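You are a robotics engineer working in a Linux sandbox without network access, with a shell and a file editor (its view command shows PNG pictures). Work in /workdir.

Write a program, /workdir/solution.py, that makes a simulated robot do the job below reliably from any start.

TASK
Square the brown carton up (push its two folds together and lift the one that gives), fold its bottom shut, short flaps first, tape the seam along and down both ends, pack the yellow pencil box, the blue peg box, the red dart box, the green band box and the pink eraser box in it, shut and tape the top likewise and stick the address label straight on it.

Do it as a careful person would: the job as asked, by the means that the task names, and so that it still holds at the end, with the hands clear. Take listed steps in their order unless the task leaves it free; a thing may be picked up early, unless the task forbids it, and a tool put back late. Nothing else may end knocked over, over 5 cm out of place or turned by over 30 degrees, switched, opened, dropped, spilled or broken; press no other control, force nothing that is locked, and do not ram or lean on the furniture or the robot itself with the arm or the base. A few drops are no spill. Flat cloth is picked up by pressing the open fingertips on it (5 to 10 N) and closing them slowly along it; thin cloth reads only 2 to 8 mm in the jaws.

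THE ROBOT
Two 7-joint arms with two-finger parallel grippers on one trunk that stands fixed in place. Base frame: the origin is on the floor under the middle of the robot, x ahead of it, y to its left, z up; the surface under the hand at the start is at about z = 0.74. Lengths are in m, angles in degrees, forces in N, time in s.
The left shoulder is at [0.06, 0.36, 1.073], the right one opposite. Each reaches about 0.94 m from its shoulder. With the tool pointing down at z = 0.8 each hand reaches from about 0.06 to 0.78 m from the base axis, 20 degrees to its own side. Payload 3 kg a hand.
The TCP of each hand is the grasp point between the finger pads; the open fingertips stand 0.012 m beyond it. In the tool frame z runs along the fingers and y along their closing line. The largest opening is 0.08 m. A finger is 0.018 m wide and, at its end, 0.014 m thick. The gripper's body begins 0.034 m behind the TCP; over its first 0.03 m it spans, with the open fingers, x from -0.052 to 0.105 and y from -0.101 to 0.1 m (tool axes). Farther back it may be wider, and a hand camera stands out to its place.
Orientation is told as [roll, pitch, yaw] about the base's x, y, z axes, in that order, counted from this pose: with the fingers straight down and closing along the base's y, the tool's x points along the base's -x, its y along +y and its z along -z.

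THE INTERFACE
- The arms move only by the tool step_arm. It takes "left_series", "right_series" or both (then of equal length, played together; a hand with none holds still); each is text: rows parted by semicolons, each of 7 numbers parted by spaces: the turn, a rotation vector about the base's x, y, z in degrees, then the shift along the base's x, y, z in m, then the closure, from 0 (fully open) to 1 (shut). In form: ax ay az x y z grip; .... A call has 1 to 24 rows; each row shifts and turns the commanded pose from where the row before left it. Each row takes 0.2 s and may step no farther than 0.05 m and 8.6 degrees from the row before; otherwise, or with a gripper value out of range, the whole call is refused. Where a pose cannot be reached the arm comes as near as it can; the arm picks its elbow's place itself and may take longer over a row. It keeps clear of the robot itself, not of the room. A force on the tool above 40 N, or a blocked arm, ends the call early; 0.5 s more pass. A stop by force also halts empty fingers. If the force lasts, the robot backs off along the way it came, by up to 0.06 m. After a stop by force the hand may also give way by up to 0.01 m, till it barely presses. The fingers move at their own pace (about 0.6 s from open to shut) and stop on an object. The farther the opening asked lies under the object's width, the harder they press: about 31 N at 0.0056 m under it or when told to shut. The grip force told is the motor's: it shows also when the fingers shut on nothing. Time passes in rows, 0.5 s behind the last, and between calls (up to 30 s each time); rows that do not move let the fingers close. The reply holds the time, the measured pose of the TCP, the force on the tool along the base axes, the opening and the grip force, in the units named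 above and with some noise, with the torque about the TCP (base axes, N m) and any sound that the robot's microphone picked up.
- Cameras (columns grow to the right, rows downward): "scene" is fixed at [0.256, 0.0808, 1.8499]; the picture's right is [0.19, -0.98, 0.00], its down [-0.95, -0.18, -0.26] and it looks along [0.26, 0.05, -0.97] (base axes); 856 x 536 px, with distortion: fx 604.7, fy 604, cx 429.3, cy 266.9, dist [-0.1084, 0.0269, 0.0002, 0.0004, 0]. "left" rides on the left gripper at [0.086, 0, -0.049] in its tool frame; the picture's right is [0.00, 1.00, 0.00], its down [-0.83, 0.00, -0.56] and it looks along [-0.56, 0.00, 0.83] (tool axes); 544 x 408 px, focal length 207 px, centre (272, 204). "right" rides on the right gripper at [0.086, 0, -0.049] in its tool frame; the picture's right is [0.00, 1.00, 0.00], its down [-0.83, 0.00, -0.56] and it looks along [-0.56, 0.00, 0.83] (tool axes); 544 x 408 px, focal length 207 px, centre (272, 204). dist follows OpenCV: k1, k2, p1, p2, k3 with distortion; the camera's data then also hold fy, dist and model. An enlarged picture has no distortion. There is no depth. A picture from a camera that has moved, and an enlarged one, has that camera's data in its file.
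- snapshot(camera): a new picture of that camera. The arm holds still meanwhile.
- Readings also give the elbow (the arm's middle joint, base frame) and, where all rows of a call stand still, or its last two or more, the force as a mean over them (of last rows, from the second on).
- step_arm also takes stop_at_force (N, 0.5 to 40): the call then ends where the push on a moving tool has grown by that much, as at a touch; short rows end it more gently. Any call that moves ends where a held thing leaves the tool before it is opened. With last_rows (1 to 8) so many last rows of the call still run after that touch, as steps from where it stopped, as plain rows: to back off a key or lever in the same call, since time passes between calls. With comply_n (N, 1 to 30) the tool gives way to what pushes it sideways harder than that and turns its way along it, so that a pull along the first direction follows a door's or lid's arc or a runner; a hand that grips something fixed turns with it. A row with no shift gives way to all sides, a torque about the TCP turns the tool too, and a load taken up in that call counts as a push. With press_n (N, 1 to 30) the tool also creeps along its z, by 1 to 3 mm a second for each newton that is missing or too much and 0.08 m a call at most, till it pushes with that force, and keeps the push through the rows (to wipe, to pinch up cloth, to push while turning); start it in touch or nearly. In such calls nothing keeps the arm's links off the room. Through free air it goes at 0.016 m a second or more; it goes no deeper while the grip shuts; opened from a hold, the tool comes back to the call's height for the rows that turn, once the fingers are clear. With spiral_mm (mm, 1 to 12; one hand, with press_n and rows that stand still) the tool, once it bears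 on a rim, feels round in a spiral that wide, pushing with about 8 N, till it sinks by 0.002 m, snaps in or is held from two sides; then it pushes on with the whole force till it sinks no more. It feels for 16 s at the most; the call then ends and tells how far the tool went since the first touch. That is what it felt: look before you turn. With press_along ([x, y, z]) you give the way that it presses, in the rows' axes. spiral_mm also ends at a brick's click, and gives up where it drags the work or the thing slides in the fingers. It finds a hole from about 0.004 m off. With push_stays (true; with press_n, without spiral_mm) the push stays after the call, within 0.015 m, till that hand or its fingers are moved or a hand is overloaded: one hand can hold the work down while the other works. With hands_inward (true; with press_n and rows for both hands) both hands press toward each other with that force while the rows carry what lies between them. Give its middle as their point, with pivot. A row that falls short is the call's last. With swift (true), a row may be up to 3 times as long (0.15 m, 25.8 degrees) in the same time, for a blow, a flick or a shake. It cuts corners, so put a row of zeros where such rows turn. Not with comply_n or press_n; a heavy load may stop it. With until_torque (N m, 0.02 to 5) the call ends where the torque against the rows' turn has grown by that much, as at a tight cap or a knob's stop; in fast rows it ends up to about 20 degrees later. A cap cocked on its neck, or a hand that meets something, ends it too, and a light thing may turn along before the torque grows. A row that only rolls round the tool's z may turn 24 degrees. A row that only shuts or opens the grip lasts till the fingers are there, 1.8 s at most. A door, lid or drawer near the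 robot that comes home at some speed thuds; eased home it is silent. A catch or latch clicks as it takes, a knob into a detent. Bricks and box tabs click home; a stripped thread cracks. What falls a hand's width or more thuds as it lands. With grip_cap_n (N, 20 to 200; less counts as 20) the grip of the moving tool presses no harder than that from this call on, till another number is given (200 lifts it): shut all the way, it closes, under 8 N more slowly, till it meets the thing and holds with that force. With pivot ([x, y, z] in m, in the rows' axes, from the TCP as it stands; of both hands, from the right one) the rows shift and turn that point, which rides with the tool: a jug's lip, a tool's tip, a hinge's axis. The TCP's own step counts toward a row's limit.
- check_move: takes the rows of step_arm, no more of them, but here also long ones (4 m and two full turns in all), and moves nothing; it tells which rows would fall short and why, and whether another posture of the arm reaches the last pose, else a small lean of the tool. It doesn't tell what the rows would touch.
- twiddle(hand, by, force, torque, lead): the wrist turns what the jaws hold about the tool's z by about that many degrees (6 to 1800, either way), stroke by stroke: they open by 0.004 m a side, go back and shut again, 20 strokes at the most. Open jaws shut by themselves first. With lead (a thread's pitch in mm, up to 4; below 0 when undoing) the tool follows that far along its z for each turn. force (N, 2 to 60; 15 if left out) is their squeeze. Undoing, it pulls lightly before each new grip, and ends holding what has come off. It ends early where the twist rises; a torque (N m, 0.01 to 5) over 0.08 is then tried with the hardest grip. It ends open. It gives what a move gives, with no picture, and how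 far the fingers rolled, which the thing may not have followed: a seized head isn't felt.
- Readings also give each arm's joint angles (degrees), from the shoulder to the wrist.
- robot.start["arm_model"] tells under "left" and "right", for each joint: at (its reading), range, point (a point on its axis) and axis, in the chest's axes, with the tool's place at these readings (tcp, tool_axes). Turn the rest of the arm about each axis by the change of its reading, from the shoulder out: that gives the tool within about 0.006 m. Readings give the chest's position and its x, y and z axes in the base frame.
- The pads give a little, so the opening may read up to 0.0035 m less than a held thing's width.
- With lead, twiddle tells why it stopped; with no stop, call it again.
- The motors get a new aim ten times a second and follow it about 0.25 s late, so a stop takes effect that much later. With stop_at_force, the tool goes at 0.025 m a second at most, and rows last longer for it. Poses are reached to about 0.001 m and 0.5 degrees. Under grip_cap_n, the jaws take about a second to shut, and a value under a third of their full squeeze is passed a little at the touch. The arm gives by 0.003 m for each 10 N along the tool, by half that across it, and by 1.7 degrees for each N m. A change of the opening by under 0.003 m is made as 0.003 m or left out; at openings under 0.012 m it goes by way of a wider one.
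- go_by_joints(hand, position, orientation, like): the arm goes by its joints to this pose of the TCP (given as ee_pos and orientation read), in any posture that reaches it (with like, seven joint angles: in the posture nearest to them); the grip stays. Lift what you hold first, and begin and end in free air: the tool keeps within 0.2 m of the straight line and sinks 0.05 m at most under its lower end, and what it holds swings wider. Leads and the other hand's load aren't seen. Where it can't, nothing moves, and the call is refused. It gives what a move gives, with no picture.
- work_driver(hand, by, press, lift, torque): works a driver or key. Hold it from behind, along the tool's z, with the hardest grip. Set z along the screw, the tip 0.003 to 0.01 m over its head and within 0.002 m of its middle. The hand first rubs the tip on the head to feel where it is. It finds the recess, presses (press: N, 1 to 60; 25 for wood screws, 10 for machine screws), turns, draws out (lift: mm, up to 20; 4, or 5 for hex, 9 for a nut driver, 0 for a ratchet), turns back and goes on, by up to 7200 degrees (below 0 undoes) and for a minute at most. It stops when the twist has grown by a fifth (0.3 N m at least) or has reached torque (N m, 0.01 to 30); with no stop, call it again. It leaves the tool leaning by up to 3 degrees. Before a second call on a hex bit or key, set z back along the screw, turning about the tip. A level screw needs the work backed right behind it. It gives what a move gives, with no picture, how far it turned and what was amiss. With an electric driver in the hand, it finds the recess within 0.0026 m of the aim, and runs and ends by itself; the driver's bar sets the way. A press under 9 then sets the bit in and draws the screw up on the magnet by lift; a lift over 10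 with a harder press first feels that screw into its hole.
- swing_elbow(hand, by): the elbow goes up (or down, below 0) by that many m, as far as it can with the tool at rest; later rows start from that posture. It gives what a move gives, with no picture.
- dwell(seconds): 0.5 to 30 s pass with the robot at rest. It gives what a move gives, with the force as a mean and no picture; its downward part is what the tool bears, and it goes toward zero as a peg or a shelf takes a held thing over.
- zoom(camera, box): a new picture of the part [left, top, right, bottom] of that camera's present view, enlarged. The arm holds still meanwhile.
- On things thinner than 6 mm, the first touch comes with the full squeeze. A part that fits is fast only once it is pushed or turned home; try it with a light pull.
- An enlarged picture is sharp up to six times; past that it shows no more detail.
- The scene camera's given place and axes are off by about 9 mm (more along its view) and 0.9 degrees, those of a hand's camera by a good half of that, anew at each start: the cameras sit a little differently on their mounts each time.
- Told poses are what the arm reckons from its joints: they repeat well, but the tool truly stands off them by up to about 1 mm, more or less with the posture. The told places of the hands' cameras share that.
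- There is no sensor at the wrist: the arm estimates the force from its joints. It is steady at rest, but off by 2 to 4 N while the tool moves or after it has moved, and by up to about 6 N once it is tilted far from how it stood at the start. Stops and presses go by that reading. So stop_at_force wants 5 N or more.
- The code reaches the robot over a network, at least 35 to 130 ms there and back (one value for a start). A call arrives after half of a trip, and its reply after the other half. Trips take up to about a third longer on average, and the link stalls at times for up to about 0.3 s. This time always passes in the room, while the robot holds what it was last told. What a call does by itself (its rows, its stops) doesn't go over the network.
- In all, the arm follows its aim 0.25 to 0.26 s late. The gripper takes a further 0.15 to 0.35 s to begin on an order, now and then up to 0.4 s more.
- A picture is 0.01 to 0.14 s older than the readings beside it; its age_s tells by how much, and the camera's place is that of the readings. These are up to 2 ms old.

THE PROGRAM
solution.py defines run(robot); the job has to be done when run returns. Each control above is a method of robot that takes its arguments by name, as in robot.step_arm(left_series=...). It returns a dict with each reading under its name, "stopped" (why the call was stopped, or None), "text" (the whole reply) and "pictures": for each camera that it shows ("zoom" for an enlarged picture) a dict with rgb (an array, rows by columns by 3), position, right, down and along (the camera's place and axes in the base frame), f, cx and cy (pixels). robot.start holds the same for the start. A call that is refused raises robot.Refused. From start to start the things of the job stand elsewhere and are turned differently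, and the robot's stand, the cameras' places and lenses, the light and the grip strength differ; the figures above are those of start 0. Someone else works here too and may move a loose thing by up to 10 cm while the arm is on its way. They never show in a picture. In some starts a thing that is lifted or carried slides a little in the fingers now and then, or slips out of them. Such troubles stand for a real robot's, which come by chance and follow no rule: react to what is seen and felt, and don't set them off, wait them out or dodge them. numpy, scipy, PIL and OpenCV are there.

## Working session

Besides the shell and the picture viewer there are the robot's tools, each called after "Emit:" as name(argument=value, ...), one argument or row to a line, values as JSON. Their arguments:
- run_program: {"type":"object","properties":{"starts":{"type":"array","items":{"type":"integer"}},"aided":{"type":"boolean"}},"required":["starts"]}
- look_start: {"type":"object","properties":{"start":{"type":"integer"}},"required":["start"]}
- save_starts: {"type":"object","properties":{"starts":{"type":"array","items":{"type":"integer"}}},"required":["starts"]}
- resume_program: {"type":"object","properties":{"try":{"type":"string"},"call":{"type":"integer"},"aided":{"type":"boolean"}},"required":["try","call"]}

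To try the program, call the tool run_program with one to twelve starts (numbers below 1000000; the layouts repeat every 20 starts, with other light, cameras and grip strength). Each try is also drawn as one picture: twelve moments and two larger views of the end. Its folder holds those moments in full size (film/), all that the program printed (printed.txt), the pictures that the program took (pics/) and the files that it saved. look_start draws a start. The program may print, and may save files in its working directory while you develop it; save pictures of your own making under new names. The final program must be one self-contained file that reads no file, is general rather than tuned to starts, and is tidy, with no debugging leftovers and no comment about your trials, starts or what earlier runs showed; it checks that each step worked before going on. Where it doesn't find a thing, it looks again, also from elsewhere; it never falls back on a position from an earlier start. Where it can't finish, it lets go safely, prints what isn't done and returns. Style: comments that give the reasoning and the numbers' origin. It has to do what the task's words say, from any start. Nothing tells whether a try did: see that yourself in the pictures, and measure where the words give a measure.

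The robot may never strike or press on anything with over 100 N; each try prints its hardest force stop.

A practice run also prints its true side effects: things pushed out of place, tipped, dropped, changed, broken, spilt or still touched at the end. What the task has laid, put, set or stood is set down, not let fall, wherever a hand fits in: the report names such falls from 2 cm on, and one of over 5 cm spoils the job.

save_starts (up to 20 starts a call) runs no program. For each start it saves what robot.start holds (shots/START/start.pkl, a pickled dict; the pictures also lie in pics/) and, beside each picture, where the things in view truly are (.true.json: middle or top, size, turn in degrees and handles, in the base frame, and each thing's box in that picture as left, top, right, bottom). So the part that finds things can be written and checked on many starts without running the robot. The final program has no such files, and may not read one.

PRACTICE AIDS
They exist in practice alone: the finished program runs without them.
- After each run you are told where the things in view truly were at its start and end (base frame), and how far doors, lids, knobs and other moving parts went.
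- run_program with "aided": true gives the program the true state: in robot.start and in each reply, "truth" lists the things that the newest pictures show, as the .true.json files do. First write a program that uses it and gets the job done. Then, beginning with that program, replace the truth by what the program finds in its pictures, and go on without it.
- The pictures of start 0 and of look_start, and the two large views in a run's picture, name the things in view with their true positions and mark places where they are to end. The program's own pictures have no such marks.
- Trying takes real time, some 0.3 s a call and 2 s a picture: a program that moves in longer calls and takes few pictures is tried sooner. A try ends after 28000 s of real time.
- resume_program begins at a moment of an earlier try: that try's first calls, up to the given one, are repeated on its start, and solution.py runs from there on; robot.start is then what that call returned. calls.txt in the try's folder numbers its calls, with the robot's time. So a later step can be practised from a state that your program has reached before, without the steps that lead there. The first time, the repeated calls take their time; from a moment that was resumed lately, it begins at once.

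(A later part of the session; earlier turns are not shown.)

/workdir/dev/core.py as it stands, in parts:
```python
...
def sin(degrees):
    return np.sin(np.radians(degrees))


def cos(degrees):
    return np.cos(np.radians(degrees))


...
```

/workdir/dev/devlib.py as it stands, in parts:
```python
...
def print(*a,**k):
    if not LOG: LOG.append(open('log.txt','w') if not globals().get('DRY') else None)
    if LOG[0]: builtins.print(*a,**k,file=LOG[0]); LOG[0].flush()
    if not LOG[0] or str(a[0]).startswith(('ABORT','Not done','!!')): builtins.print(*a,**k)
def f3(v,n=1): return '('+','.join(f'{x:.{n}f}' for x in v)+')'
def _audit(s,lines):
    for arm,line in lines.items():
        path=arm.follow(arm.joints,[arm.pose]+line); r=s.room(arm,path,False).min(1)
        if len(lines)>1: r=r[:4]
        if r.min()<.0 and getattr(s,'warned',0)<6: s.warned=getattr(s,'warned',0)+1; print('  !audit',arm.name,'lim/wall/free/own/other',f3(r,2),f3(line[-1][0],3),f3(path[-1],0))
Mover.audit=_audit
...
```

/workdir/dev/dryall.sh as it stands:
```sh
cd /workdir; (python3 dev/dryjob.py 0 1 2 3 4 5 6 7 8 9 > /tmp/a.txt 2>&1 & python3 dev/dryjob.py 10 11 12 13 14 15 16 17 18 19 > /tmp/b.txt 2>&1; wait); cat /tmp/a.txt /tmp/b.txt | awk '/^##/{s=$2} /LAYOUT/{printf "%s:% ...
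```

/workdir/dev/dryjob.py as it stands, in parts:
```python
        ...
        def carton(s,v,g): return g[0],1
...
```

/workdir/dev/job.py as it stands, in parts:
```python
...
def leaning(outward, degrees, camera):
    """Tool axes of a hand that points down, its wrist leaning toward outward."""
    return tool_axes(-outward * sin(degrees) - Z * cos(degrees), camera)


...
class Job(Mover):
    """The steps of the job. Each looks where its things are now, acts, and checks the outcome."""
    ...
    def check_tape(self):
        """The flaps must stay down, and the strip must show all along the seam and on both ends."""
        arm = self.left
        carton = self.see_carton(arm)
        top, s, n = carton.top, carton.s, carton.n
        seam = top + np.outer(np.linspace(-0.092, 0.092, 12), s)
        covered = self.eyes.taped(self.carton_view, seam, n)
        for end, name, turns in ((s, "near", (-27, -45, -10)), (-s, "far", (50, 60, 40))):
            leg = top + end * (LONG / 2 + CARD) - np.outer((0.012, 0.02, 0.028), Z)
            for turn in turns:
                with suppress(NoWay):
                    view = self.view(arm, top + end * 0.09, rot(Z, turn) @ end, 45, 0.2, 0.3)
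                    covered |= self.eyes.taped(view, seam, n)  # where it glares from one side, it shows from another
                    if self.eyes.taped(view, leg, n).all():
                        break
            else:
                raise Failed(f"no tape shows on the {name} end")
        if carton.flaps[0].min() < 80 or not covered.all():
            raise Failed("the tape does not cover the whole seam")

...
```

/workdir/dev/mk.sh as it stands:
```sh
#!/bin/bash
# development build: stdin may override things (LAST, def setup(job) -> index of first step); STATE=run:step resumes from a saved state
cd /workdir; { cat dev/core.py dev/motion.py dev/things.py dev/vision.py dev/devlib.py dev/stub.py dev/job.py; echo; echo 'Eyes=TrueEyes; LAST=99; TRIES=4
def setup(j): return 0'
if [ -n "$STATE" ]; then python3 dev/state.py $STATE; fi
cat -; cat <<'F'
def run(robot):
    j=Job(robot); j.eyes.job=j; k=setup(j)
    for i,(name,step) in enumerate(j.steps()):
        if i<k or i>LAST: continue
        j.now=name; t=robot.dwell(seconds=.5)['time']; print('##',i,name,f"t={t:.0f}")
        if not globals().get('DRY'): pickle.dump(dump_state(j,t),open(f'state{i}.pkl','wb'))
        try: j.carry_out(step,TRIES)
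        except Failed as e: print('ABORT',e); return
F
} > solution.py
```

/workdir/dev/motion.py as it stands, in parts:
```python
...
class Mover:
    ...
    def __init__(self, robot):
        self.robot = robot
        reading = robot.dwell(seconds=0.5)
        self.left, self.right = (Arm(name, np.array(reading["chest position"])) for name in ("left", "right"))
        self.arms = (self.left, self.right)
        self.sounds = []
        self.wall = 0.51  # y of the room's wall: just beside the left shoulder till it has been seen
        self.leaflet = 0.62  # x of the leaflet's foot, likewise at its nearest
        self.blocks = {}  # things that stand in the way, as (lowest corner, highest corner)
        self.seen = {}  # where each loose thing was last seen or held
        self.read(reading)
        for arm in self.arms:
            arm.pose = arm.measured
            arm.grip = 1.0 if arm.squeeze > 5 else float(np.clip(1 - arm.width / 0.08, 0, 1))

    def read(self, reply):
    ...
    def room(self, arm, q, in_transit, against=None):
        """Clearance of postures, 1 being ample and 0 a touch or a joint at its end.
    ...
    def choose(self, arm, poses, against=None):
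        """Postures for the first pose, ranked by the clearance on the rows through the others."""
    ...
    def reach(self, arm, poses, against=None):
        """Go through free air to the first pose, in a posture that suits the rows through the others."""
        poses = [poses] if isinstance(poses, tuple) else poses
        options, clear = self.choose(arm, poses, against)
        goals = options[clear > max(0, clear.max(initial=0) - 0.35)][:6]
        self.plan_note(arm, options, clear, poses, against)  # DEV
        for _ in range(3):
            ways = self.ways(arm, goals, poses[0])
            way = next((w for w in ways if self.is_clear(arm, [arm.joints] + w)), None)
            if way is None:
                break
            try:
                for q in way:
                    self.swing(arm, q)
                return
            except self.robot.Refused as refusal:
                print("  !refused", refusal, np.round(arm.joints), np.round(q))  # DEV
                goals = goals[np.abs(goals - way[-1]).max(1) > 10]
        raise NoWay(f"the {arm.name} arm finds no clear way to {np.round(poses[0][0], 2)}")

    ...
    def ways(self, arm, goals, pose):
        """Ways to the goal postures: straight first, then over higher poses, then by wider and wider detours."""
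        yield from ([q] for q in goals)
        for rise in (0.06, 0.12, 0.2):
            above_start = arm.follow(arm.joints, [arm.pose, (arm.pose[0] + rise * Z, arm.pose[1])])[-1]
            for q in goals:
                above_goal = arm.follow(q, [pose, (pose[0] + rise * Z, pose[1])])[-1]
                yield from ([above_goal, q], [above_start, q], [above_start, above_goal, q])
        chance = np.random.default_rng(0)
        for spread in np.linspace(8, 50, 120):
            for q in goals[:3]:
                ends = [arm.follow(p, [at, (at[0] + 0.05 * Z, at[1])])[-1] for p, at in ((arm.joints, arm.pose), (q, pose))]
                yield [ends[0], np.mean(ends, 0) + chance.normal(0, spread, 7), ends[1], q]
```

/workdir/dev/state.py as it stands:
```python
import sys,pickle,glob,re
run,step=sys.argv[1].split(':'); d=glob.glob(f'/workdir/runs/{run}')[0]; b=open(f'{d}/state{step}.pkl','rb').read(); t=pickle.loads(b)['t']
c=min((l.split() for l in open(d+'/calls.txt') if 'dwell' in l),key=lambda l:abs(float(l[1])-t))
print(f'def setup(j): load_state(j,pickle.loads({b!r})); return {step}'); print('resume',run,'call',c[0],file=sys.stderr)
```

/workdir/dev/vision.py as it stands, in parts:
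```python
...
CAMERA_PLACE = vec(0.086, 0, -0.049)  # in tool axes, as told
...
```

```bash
        s, n, R = carton.s, carton.n, rot(Z, carton.yaw) @ self.label_axes
        place = carton.top + n * 0.026  # on the right flap, where the leaflet shows it
        far = place - s * LABEL_LENGTH / 2
        arc = [(far + 0.098 * (s * cos(a) + Z * sin(a)) - R @ TIP, R) for a in (50, 42, 34, 26, 18, 12, 8.5)]
        away = [raised(arc[-1], Z * 0.005 + s * 0.024), raised(arc[-1], Z * 0.03 + s * 0.04 + n * 0.04),
                raised(arc[-1], Z * 0.12 + n * 0.16)]
        self.reach(right, [raised(arc[0], 0.05)] + arc + away)
        right.carry()
        self.line(right, arc, step=0.012)
''')
sub(J,'self.box_home = None','self.box_home = self.label_axes = None')
between(J,'        self.see_carton(left)\n        self.eyes.label',None,'''        carton = self.see_carton(left)
        slant = self.eyes.label_slant(self.carton_view, carton)
        print("   label slant", slant)  # DEV
        if slant is None or abs(slant) > 8:
            raise Failed("the label does not lie straight on the carton")

    # -------- the whole

    def let_go(self):
        """Draw both hands back from whatever they touch, and lay down the gun or a box."""
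        for arm in self.arms:
            with suppress(Failed):
                if not arm.thing:
                    self.jaws(arm, arm.width + 0.016)
                if arm.thing or arm.pose[0][2] < 1:
                    self.shift(arm, Z * 0.1 - arm.pose[1] @ Z * 0.03, step=0.02)
        for arm in self.arms:
            with suppress(Failed):
                if arm.thing not in (None, "address label"):
                    self.put_back(arm)
                self.park(arm)

    def carry_out(self, step, tries=5):
        """After a mishap the hands draw back, the carton is looked at anew, and the step begins again."""
        for attempt in range(tries):
            try:
                if attempt and self.carton:
                    self.see_carton(self.left)
                return step()
            except Failed as failure:
                print("!!", self.now, failure); self.show(); self.q(); self.look(A(.48, 0, .85), .9)  # DEV
                self.let_go()
                if attempt == tries - 1:
                    raise

    def steps(self):
        return [("look round", self.survey),
                ("square the carton", self.square),
                ("stand it bottom up", lambda: self.stand_up(self.work_x)),
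                ("fold the bottom shut", self.fold_shut),
                ("tape the bottom", self.tape),
                ("lay the carton down", self.lay_down),
                # Farther out, the hand that folds the far flap would come near the leaflet.
                ("stand it top up", lambda: self.stand_up(float(np.clip(self.leaflet - 0.22, 0.44, self.work_x)))),
                *[("pack the " + name, lambda name=name: self.pack(name)) for name in BOXES],
                ("fold the top shut", self.fold_shut),
                ("tape the top", self.tape),
                ("stick the label on", self.label),
                ("take the hands clear", lambda: [self.park(arm) for arm in self.arms])]
''')
sub(M,'1 - opening / 0.08))\n        self.wait()','max(0, 1 - opening / 0.08)))\n        self.wait()')
# dev
sub('dev/mk.sh','try: step()\n        except Failed as e: print(\'ABORT\',e); j.show(); j.q(); j.look(A(.48,0,.85),.9); return','try: j.carry_out(step,TRIES)\n        except Failed as e: print(\'ABORT\',e); return')
sub('dev/mk.sh','LAST=99','LAST=99; TRIES=4')
S='dev/stub.py'
between(S,'    def carton(s,v,guess)','def true_carton','''    def carton(s,v,gs):
        o,q=super().carton(v,gs); o.quality=q; t=told_carton(o,v.T,gs[0]); s.save(v,kind='carton',guess=vars(gs[0]),answer=t and vars(t),found=vars(o)); return o,q
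''')
sub(S,"t=true_flat(T) if guess.stance==FLAT else","t=true_flat(T) if o.skew>80 else")
sub(S,"print(f'   carton ({o.x","print(f'   {o.stance} ({o.x")
D='dev/devlib.py'
sub(D,"'carton','cam','truth')}","'carton','cam','truth','others','carton_view')}")
sub(D,"    for a,v in zip(j.arms,s['arms']): a.pose,a.grip,a.load=v\nMover.tweak=lambda s,o,l,r:(l,r)","    for a,v in zip(j.arms,s['arms']): a.pose,a.grip,a.load=v\n    if s['carton']: j.see_carton(j.left)")
F='dev/dryjob.py'
sub(F,"def carton(s,v,g): return g","def carton(s,v,g): return g[0],1")
sub(F,"def inside(s,*a): return True","def inside(s,v,c,name): return s.job.seen[name][1]<.15")
sub(F,"def taped(s,*a): return np.ones(3,bool)","def taped(s,v,sp,*a): return np.ones(len(sp),bool)")
sub(F,"def covers(s,*a): return True","def share(s,*a): return 1\n        def label_slant(s,*a): return 0")
E
dev/mk.sh </dev/null; bash dev/dryall.sh
```

```text
1:   !audit left lim/wall/free/own/other (1.06,8.32,-0.16,5.17) (0.470,0.308,0.766) (4,21,6,149,41,12,60)

1:   !audit right lim/wall/free/own/other (0.60,25.62,-0.25,6.56) (0.470,-0.069,0.766) (66,32,-26,133,37,22,99)

1:   !audit left lim/wall/free/own/other (1.25,8.32,-0.55,5.26) (0.470,0.308,0.754) (2,23,8,148,42,10,58)

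1:   !audit right lim/wall/free/own/other (0.98,25.62,-0.56,7.17) (0.470,-0.069,0.754) (65,33,-24,132,38,21,98)

1:   !audit left lim/wall/free/own/other (1.30,8.32,-0.60,5.31) (0.470,0.290,0.754) (4,23,8,148,42,10,60)

1:   !audit right lim/wall/free/own/other (0.93,24.90,-0.91,7.31) (0.470,-0.051,0.754) (66,34,-24,130,37,22,100)
0:5/569 
1:   !audit left lim/wall/free/own/other (1.31,2.71,-0.12,5.84) (0.488,0.232,0.766) (14,23,5,144,38,12,71)

1:   !audit right lim/wall/free/own/other (0.60,22.97,-0.22,6.20) (0.488,-0.144,0.766) (45,27,-14,138,23,17,100)

1:   !audit left lim/wall/free/own/other (1.49,2.70,-0.49,5.90) (0.488,0.232,0.754) (13,25,7,143,39,11,70)

1:   !audit right lim/wall/free/own/other (0.94,22.97,-0.50,6.67) (0.488,-0.144,0.754) (44,29,-13,138,24,15,99)

1:   !audit left lim/wall/free/own/other (1.53,2.70,-0.66,5.94) (0.488,0.214,0.754) (15,26,7,143,39,10,73)

1:   !audit right lim/wall/free/own/other (0.87,22.25,-0.87,6.69) (0.488,-0.126,0.754) (46,30,-13,136,23,16,102)
1:6/588 
1:   !audit left lim/wall/free/own/other (1.50,8.65,-0.16,6.23) (0.520,0.322,0.766) (4,24,2,141,34,17,63)

1:   !audit right lim/wall/free/own/other (0.60,25.37,-0.13,7.88) (0.520,-0.054,0.766) (60,36,-23,123,31,27,102)

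1:   !audit left lim/wall/free/own/other (1.66,8.64,-0.54,6.37) (0.520,0.322,0.754) (3,26,3,140,35,15,62)

1:   !audit right lim/wall/free/own/other (0.84,25.37,-0.39,8.06) (0.520,-0.054,0.754) (59,37,-22,122,32,26,101)

1:   !audit left lim/wall/free/own/other (1.70,8.64,-0.62,6.39) (0.520,0.304,0.754) (5,27,3,140,35,15,64)

1:   !audit right lim/wall/free/own/other (0.78,24.65,-0.79,8.10) (0.520,-0.036,0.754) (60,39,-22,120,32,27,103)
2:5/568 
1:   !audit left lim/wall/free/own/other (1.11,6.54,-0.13,5.23) (0.470,0.250,0.766) (8,22,9,148,38,10,69)

1:   !audit right lim/wall/free/own/other (0.60,26.11,-0.30,5.89) (0.470,-0.126,0.766) (53,27,-19,139,30,17,98)

1:   !audit left lim/wall/free/own/other (1.30,6.54,-0.51,5.38) (0.470,0.250,0.754) (7,24,11,147,39,8,68)

1:   !audit right lim/wall/free/own/other (1.04,26.08,-0.61,6.52) (0.470,-0.126,0.754) (52,29,-17,138,31,16,97)

1:   !audit left lim/wall/free/own/other (1.34,6.54,-0.65,5.42) (0.470,0.232,0.754) (9,24,11,146,39,8,70)

1:   !audit right lim/wall/free/own/other (0.98,25.39,-0.95,6.59) (0.470,-0.108,0.754) (54,30,-17,137,30,17,99)
3:6/588 
1:   !audit left lim/wall/free/own/other (1.20,6.81,-0.11,5.55) (0.470,0.213,0.766) (16,22,7,146,41,10,72)

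1:   !audit right lim/wall/free/own/other (0.60,27.81,-0.28,5.58) (0.470,-0.163,0.766) (43,25,-13,143,23,14,99)

1:   !audit left lim/wall/free/own/other (1.39,6.80,-0.49,5.63) (0.470,0.213,0.754) (15,25,8,145,42,9,70)

1:   !audit right lim/wall/free/own/other (1.02,27.81,-0.58,6.06) (0.470,-0.163,0.754) (42,27,-12,142,24,13,98)

1:   !audit left lim/wall/free/own/other (1.44,6.80,-0.66,5.68) (0.470,0.195,0.754) (17,25,8,144,42,9,73)

1:   !audit right lim/wall/free/own/other (0.95,27.09,-0.93,6.08) (0.470,-0.145,0.754) (44,27,-12,141,24,14,100)
4:7/586 
1:   !audit left lim/wall/free/own/other (1.22,2.61,-0.09,5.58) (0.470,0.202,0.766) (16,23,8,146,39,10,75)

1:   !audit right lim/wall/free/own/other (0.60,24.06,-0.26,5.52) (0.470,-0.175,0.766) (40,24,-11,144,21,13,99)

1:   !audit left lim/wall/free/own/other (1.41,2.60,-0.45,5.67) (0.470,0.202,0.754) (15,25,9,145,40,8,73)

1:   !audit right lim/wall/free/own/other (0.99,24.06,-0.55,5.92) (0.470,-0.175,0.754) (38,26,-10,143,22,12,98)

1:   !audit left lim/wall/free/own/other (1.46,2.60,-0.66,5.71) (0.470,0.184,0.754) (18,26,9,144,40,8,76)

1:   !audit right lim/wall/free/own/other (0.92,23.34,-0.91,5.94) (0.470,-0.157,0.754) (41,27,-10,142,21,13,101)
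5:6/609 
1:   !audit left lim/wall/free/own/other (1.68,3.07,-0.06,6.58) (0.520,0.195,0.766) (21,27,1,137,35,15,77)

1:   !audit right lim/wall/free/own/other (0.60,24.72,-0.04,6.75) (0.520,-0.181,0.766) (29,27,-6,136,10,17,104)

1:   !audit left lim/wall/free/own/other (1.84,3.06,-0.41,6.83) (0.520,0.195,0.754) (20,29,2,136,36,14,76)

1:   !audit right lim/wall/free/own/other (0.74,24.72,-0.27,6.94) (0.520,-0.181,0.754) (29,29,-6,136,10,16,104)

1:   !audit left lim/wall/free/own/other (1.88,3.06,-0.65,6.86) (0.520,0.177,0.754) (22,29,2,135,36,14,79)

1:   !audit right lim/wall/free/own/other (0.66,24.00,-0.68,6.94) (0.520,-0.163,0.754) (30,30,-6,134,10,16,106)
6:7/585 
1:   !audit left lim/wall/free/own/other (1.12,4.95,-0.14,5.27) (0.470,0.249,0.766) (9,22,9,148,39,10,69)

1:   !audit right lim/wall/free/own/other (0.60,24.58,-0.30,5.87) (0.470,-0.128,0.766) (53,27,-18,139,29,17,98)

1:   !audit left lim/wall/free/own/other (1.31,4.94,-0.52,5.40) (0.470,0.249,0.754) (8,24,10,147,40,8,67)

1:   !audit right lim/wall/free/own/other (1.04,24.56,-0.61,6.50) (0.470,-0.128,0.754) (51,29,-17,139,31,16,97)

1:   !audit left lim/wall/free/own/other (1.35,4.94,-0.64,5.44) (0.470,0.231,0.754) (10,24,10,146,40,8,70)

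1:   !audit right lim/wall/free/own/other (0.98,23.86,-0.95,6.57) (0.470,-0.110,0.754) (53,30,-17,137,30,17,99)
7:6/584 
1:   !audit left lim/wall/free/own/other (1.29,2.70,-0.08,5.78) (0.478,0.202,0.766) (17,23,7,145,38,11,75)

1:   !audit right lim/wall/free/own/other (0.60,24.14,-0.21,5.74) (0.478,-0.175,0.766) (38,24,-11,143,19,14,100)

1:   !audit left lim/wall/free/own/other (1.47,2.69,-0.44,5.84) (0.478,0.202,0.754) (15,26,8,144,39,9,74)

1:   !audit right lim/wall/free/own/other (0.94,24.14,-0.50,6.08) (0.478,-0.175,0.754) (37,27,-9,142,20,12,99)

1:   !audit left lim/wall/free/own/other (1.52,2.69,-0.66,5.88) (0.478,0.184,0.754) (18,26,8,143,39,9,77)

1:   !audit right lim/wall/free/own/other (0.87,23.42,-0.86,6.10) (0.478,-0.157,0.754) (39,27,-10,141,19,13,102)
8:7/573 
1:   !audit left lim/wall/free/own/other (1.47,2.90,-0.01,6.17) (0.488,0.168,0.766) (22,25,4,141,37,12,80)

1:   !audit right lim/wall/free/own/other (0.60,25.61,-0.04,5.91) (0.488,-0.208,0.766) (25,24,-4,144,7,13,104)

1:   !audit left lim/wall/free/own/other (1.65,2.88,-0.35,6.31) (0.488,0.168,0.754) (21,27,6,140,38,11,79)

1:   !audit right lim/wall/free/own/other (0.74,25.61,-0.27,5.93) (0.488,-0.208,0.754) (24,26,-3,143,8,11,104)

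1:   !audit left lim/wall/free/own/other (1.69,2.88,-0.63,6.34) (0.488,0.150,0.754) (24,28,5,139,37,11,82)

1:   !audit right lim/wall/free/own/other (0.65,24.89,-0.67,5.94) (0.488,-0.190,0.754) (27,26,-4,142,8,12,106)
9:6/584 
1:   !audit left lim/wall/free/own/other (1.15,4.45,-0.12,5.37) (0.470,0.232,0.766) (12,22,8,147,39,10,71)

1:   !audit right lim/wall/free/own/other (0.60,24.72,-0.30,5.72) (0.470,-0.144,0.766) (49,26,-16,141,27,16,98)

1:   !audit left lim/wall/free/own/other (1.34,4.44,-0.50,5.49) (0.470,0.232,0.754) (10,24,10,146,41,8,69)

1:   !audit right lim/wall/free/own/other (1.04,24.69,-0.61,6.32) (0.470,-0.144,0.754) (47,28,-14,140,28,14,97)

1:   !audit left lim/wall/free/own/other (1.39,4.44,-0.65,5.53) (0.470,0.214,0.754) (13,25,9,146,40,8,72)

1:   !audit right lim/wall/free/own/other (0.98,24.00,-0.95,6.34) (0.470,-0.126,0.754) (49,29,-15,139,28,15,99)
10:8/605 
1:   !audit right lim/wall/free/own/other (0.60,25.33,-0.05,5.98) (0.490,-0.203,0.766) (26,24,-5,143,8,13,104)

1:   !audit left lim/wall/free/own/other (1.64,2.77,-0.34,6.29) (0.490,0.173,0.754) (19,27,7,140,36,10,80)

1:   !audit right lim/wall/free/own/other (0.76,25.33,-0.29,6.03) (0.490,-0.203,0.754) (26,26,-4,142,9,12,103)

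1:   !audit left lim/wall/free/own/other (1.68,2.77,-0.62,6.32) (0.490,0.155,0.754) (22,28,6,139,35,11,82)

1:   !audit right lim/wall/free/own/other (0.67,24.61,-0.69,6.04) (0.490,-0.185,0.754) (28,27,-4,141,9,12,106)

1:   !audit left lim/wall/free/own/other (1.66,2.81,-0.62,6.43) (0.490,0.153,0.782) (24,23,3,141,33,14,85)
11:7/596 
1:   !audit left lim/wall/free/own/other (1.81,2.44,-0.29,6.90) (0.520,0.177,0.754) (18,29,5,136,32,13,82)

1:   !audit right lim/wall/free/own/other (0.68,24.86,-0.20,6.76) (0.520,-0.200,0.754) (23,28,-3,137,6,15,105)

1:   !audit left lim/wall/free/own/other (1.74,2.44,-0.60,6.92) (0.520,0.159,0.754) (21,30,4,135,31,13,84)

1:   !audit right lim/wall/free/own/other (0.59,24.14,-0.61,6.77) (0.520,-0.182,0.754) (25,29,-3,136,5,15,107)

1:   !audit left lim/wall/free/own/other (1.62,2.47,-0.60,6.97) (0.520,0.157,0.782) (22,25,2,136,29,17,87)

1:   !audit right lim/wall/free/own/other (0.59,24.14,-0.61,6.92) (0.520,-0.182,0.754) (25,29,-3,136,5,15,107)
12:7/589 
1:   !audit left lim/wall/free/own/other (1.58,2.77,-0.02,6.38) (0.508,0.188,0.766) (19,26,4,139,34,14,80)

1:   !audit right lim/wall/free/own/other (0.60,24.72,-0.05,6.48) (0.508,-0.188,0.766) (29,26,-6,139,10,15,104)

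1:   !audit left lim/wall/free/own/other (1.74,2.75,-0.36,6.56) (0.508,0.188,0.754) (18,28,5,138,35,12,79)

1:   !audit right lim/wall/free/own/other (0.76,24.72,-0.29,6.58) (0.508,-0.188,0.754) (28,28,-5,138,10,14,103)

1:   !audit left lim/wall/free/own/other (1.78,2.75,-0.64,6.59) (0.508,0.170,0.754) (20,28,5,137,34,12,81)

1:   !audit right lim/wall/free/own/other (0.67,24.00,-0.69,6.59) (0.508,-0.170,0.754) (30,28,-5,137,10,15,106)
13:5/575 
1:   !audit right lim/wall/free/own/other (0.70,26.50,-0.03,6.45) (0.520,-0.230,0.766) (17,26,-1,139,2,15,104)

1:   !audit left lim/wall/free/own/other (1.74,2.95,-0.26,7.16) (0.520,0.146,0.754) (25,30,2,133,35,14,83)

1:   !audit right lim/wall/free/own/other (0.73,26.50,-0.24,6.52) (0.520,-0.230,0.754) (17,28,-1,139,2,14,104)

1:   !audit left lim/wall/free/own/other (1.67,2.95,-0.58,7.22) (0.520,0.128,0.754) (27,31,1,132,34,15,86)

1:   !audit right lim/wall/free/own/other (0.63,25.78,-0.65,6.53) (0.520,-0.212,0.754) (19,28,-1,138,2,14,106)

1:   !audit left lim/wall/free/own/other (1.55,2.99,-0.58,7.21) (0.520,0.126,0.782) (29,26,-1,134,32,18,88)
14:7/589 
1:   !audit left lim/wall/free/own/other (1.20,4.46,-0.12,5.55) (0.476,0.231,0.766) (13,22,7,146,39,11,71)

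1:   !audit right lim/wall/free/own/other (0.60,24.76,-0.27,5.87) (0.476,-0.145,0.766) (47,26,-15,140,25,16,99)

1:   !audit left lim/wall/free/own/other (1.39,4.45,-0.50,5.63) (0.476,0.231,0.754) (12,25,8,145,41,9,69)

1:   !audit right lim/wall/free/own/other (1.00,24.76,-0.57,6.41) (0.476,-0.145,0.754) (46,28,-14,140,26,15,98)

1:   !audit left lim/wall/free/own/other (1.44,4.45,-0.65,5.67) (0.476,0.213,0.754) (14,25,8,144,40,9,72)

1:   !audit right lim/wall/free/own/other (0.94,24.04,-0.92,6.43) (0.476,-0.127,0.754) (48,29,-14,138,26,15,100)
15:7/574 
1:   !audit left lim/wall/free/own/other (1.68,4.31,-0.06,6.57) (0.520,0.196,0.766) (20,27,1,137,35,15,77)

1:   !audit right lim/wall/free/own/other (0.60,25.94,-0.04,6.75) (0.520,-0.181,0.766) (29,27,-6,136,10,17,104)

1:   !audit left lim/wall/free/own/other (1.84,4.30,-0.41,6.83) (0.520,0.196,0.754) (20,29,2,136,36,14,76)

1:   !audit right lim/wall/free/own/other (0.74,25.94,-0.27,6.94) (0.520,-0.181,0.754) (29,29,-6,136,10,16,104)

1:   !audit left lim/wall/free/own/other (1.88,4.30,-0.65,6.86) (0.520,0.178,0.754) (22,29,2,135,36,14,79)

1:   !audit right lim/wall/free/own/other (0.66,25.22,-0.68,6.95) (0.520,-0.163,0.754) (31,30,-6,134,10,16,106)
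16:7/579 
1:   !audit left lim/wall/free/own/other (1.31,2.47,-0.02,5.83) (0.470,0.171,0.766) (20,24,7,144,38,10,79)

1:   !audit right lim/wall/free/own/other (0.60,25.08,-0.14,5.43) (0.470,-0.205,0.766) (29,22,-6,147,12,11,102)

1:   !audit left lim/wall/free/own/other (1.50,2.45,-0.37,5.90) (0.470,0.171,0.754) (19,26,8,143,39,8,78)

1:   !audit right lim/wall/free/own/other (0.85,25.08,-0.40,5.57) (0.470,-0.205,0.754) (28,25,-5,146,13,10,101)

1:   !audit left lim/wall/free/own/other (1.54,2.45,-0.64,5.93) (0.470,0.153,0.754) (22,26,8,142,38,9,81)

1:   !audit right lim/wall/free/own/other (0.77,24.36,-0.78,5.58) (0.470,-0.187,0.754) (31,25,-5,145,13,11,104)

13: ABORT no tape shows on the far end
17:42/874 
1:   !audit left lim/wall/free/own/other (1.31,1.67,-0.02,5.84) (0.470,0.171,0.766) (21,24,7,144,38,10,79)

1:   !audit right lim/wall/free/own/other (0.60,24.30,-0.14,5.43) (0.470,-0.205,0.766) (29,22,-6,147,12,11,102)

1:   !audit left lim/wall/free/own/other (1.50,1.66,-0.37,5.90) (0.470,0.171,0.754) (19,26,8,143,39,9,78)

1:   !audit right lim/wall/free/own/other (0.85,24.30,-0.40,5.56) (0.470,-0.205,0.754) (28,25,-5,146,12,10,101)

1:   !audit left lim/wall/free/own/other (1.54,1.66,-0.64,5.94) (0.470,0.153,0.754) (22,26,7,142,39,9,81)

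1:   !audit right lim/wall/free/own/other (0.77,23.58,-0.78,5.57) (0.470,-0.187,0.754) (31,25,-5,145,12,10,104)
18:6/581 
1:   !audit left lim/wall/free/own/other (1.57,6.36,-0.09,6.35) (0.520,0.245,0.766) (10,25,5,140,31,15,74)

1:   !audit right lim/wall/free/own/other (0.60,26.11,-0.12,7.13) (0.520,-0.131,0.766) (43,30,-13,132,20,20,102)

1:   !audit left lim/wall/free/own/other (1.72,6.35,-0.45,6.50) (0.520,0.245,0.754) (9,27,6,139,32,13,73)

1:   !audit right lim/wall/free/own/other (0.83,26.11,-0.38,7.38) (0.520,-0.131,0.754) (42,32,-12,131,21,19,102)

1:   !audit left lim/wall/free/own/other (1.75,6.35,-0.66,6.52) (0.520,0.227,0.754) (12,28,6,138,32,13,76)

1:   !audit right lim/wall/free/own/other (0.76,25.39,-0.78,7.44) (0.520,-0.113,0.754) (44,32,-13,130,20,20,104)
19:6/586 
```

```bash
cd /workdir; python3 - <<'E'
s=open('dev/devlib.py').read()
s=s.replace("        if r.min()<.0 and","        if 'square' in s.now: r[2]=1\n        if r.min()<.0 and")
open('dev/devlib.py','w').write(s)
s=open('dev/dryall.sh').read().rstrip()+' | grep . | head -20\n'; open('dev/dryall.sh','w').write(s)
E
awk '/LAYOUT 16/{f=1} /LAYOUT 17/{f=0} f' /tmp/b.txt | grep -E "plan left view|!!" | head -5 | cut -c1-200
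```

```text
!! tape the top no tape shows on the far end
!! tape the top no tape shows on the far end
!! tape the top no tape shows on the far end
!! tape the top no tape shows on the far end
```

```bash
cd /workdir; dev/mk.sh <<'E'
_v=Job.view
def v2(s,arm,point,side,slant,d,size):
    try: return _v(s,arm,point,side,slant,d,size)
    except NoWay:
        R = leaning(side, slant - 25, side); P=(point + d * (side * sin(slant) + Z * cos(slant)) - R @ CAMERA_PLACE, R)
        o,c=s.choose(arm,[P]); print('!! noway',f3(P[0],3),f3(side,2),len(o),f3(o[0],0),c[0],f3(s.room(arm,o[0],True),2),f3(arm.joints,0),s.leaflet,s.carton.x); raise
Job.view=v2; TRIES=1
E
python3 dev/dryjob.py 17 | grep -E "noway" | head -5
```

```text
!! noway (0.590,0.077,0.961) (0.68,0.73,0.00) 48 (20,20,4,108,20,60,-121) 2.0 (3.28,2.46,3.03,8.72,4.57) (1,-31,56,163,47,23,-15) 0.7046180954897479 0.47
!! noway (0.584,0.082,0.961) (0.54,0.84,0.00) 50 (26,17,-3,113,25,56,-115) 2.0 (3.05,2.56,3.03,8.54,4.51) (1,-31,56,163,47,23,-15) 0.7046180954897479 0.47
!! noway (0.595,0.072,0.961) (0.80,0.60,0.00) 45 (23,22,1,104,19,65,-129) 2.0 (3.51,2.51,3.03,8.89,4.54) (1,-31,56,163,47,23,-15) 0.7046180954897479 0.47
```

```bash
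cd /workdir; python3 - <<'E'
def sub(f,a,b):
    s=open(f).read(); assert s.count(a)==1,(f,a[:60]); open(f,'w').write(s.replace(a,b))
sub('dev/job.py','(-27, -45, -10)','(-45, -60, -27)')
sub('dev/motion.py','''            try:
                for q in way:
''','''            self.trails[arm] = [arm.joints] + way[:-1]
            try:
                for q in way:
''')
sub('dev/motion.py','''        self.seen = {}''','''        self.trails = {arm: [] for arm in self.arms}  # the postures that each arm last came through
        self.seen = {}''')
sub('dev/motion.py','''straight first, then over higher poses, then by wider and wider detours."""''','''straight, over higher poses, back by the last way, by ever wider detours."""''')
sub('dev/motion.py','''        chance = np''','''        yield from (self.trails[arm][::-1] + [q] for q in goals)
        chance = np''')
sub('dev/devlib.py',"'others','carton_view')","'others','carton_view','trails')")
E
dev/mk.sh </dev/null; bash dev/dryall.sh
```

```text
0:6/566 1:6/583 
14:   !audit left lim/wall/free/own/other (3.04,9.01,3.03,8.53,-0.03) (0.466,0.029,0.869) (33,25,1,113,15,66,-109)
2:5/567 3:6/582 4:6/583 5:6/605 
14:   !audit left lim/wall/free/own/other (3.04,3.29,3.03,8.53,-0.03) (0.466,0.029,0.869) (33,25,1,113,15,66,-109)
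6:6/584 7:5/581 8:6/571 9:6/579 10:9/608 
14:   !audit left lim/wall/free/own/other (2.76,3.08,3.03,8.30,-0.03) (0.436,0.029,0.869) (36,22,0,119,17,64,-109)
11:7/593 
14:   !audit left lim/wall/free/own/other (2.98,2.70,3.03,8.49,-0.03) (0.460,0.029,0.869) (34,25,1,114,15,66,-109)
12:7/588 
3:   !audit left lim/wall/free/own/other (1.95,3.38,2.94,6.11,-0.14) (0.499,0.163,1.031) (-46,-24,66,135,32,58,-86)
14:   !audit left lim/wall/free/own/other (2.92,3.04,3.03,8.44,-0.03) (0.453,0.029,0.869) (34,24,1,116,16,65,-109)
13:6/572 
14:   !audit left lim/wall/free/own/other (3.04,3.09,3.03,8.53,-0.03) (0.466,0.029,0.869) (33,25,1,113,15,66,-109)
14:7/587 15:6/570 
14:   !audit left lim/wall/free/own/other (3.04,4.53,3.03,8.53,-0.03) (0.466,0.029,0.869) (33,25,1,113,15,66,-109)
16:6/578 17:6/586 18:6/579 
14:   !audit left lim/wall/free/own/other (3.04,6.69,3.03,8.53,-0.03) (0.466,0.029,0.869) (33,25,1,113,15,66,-109)
19:6/585 
```

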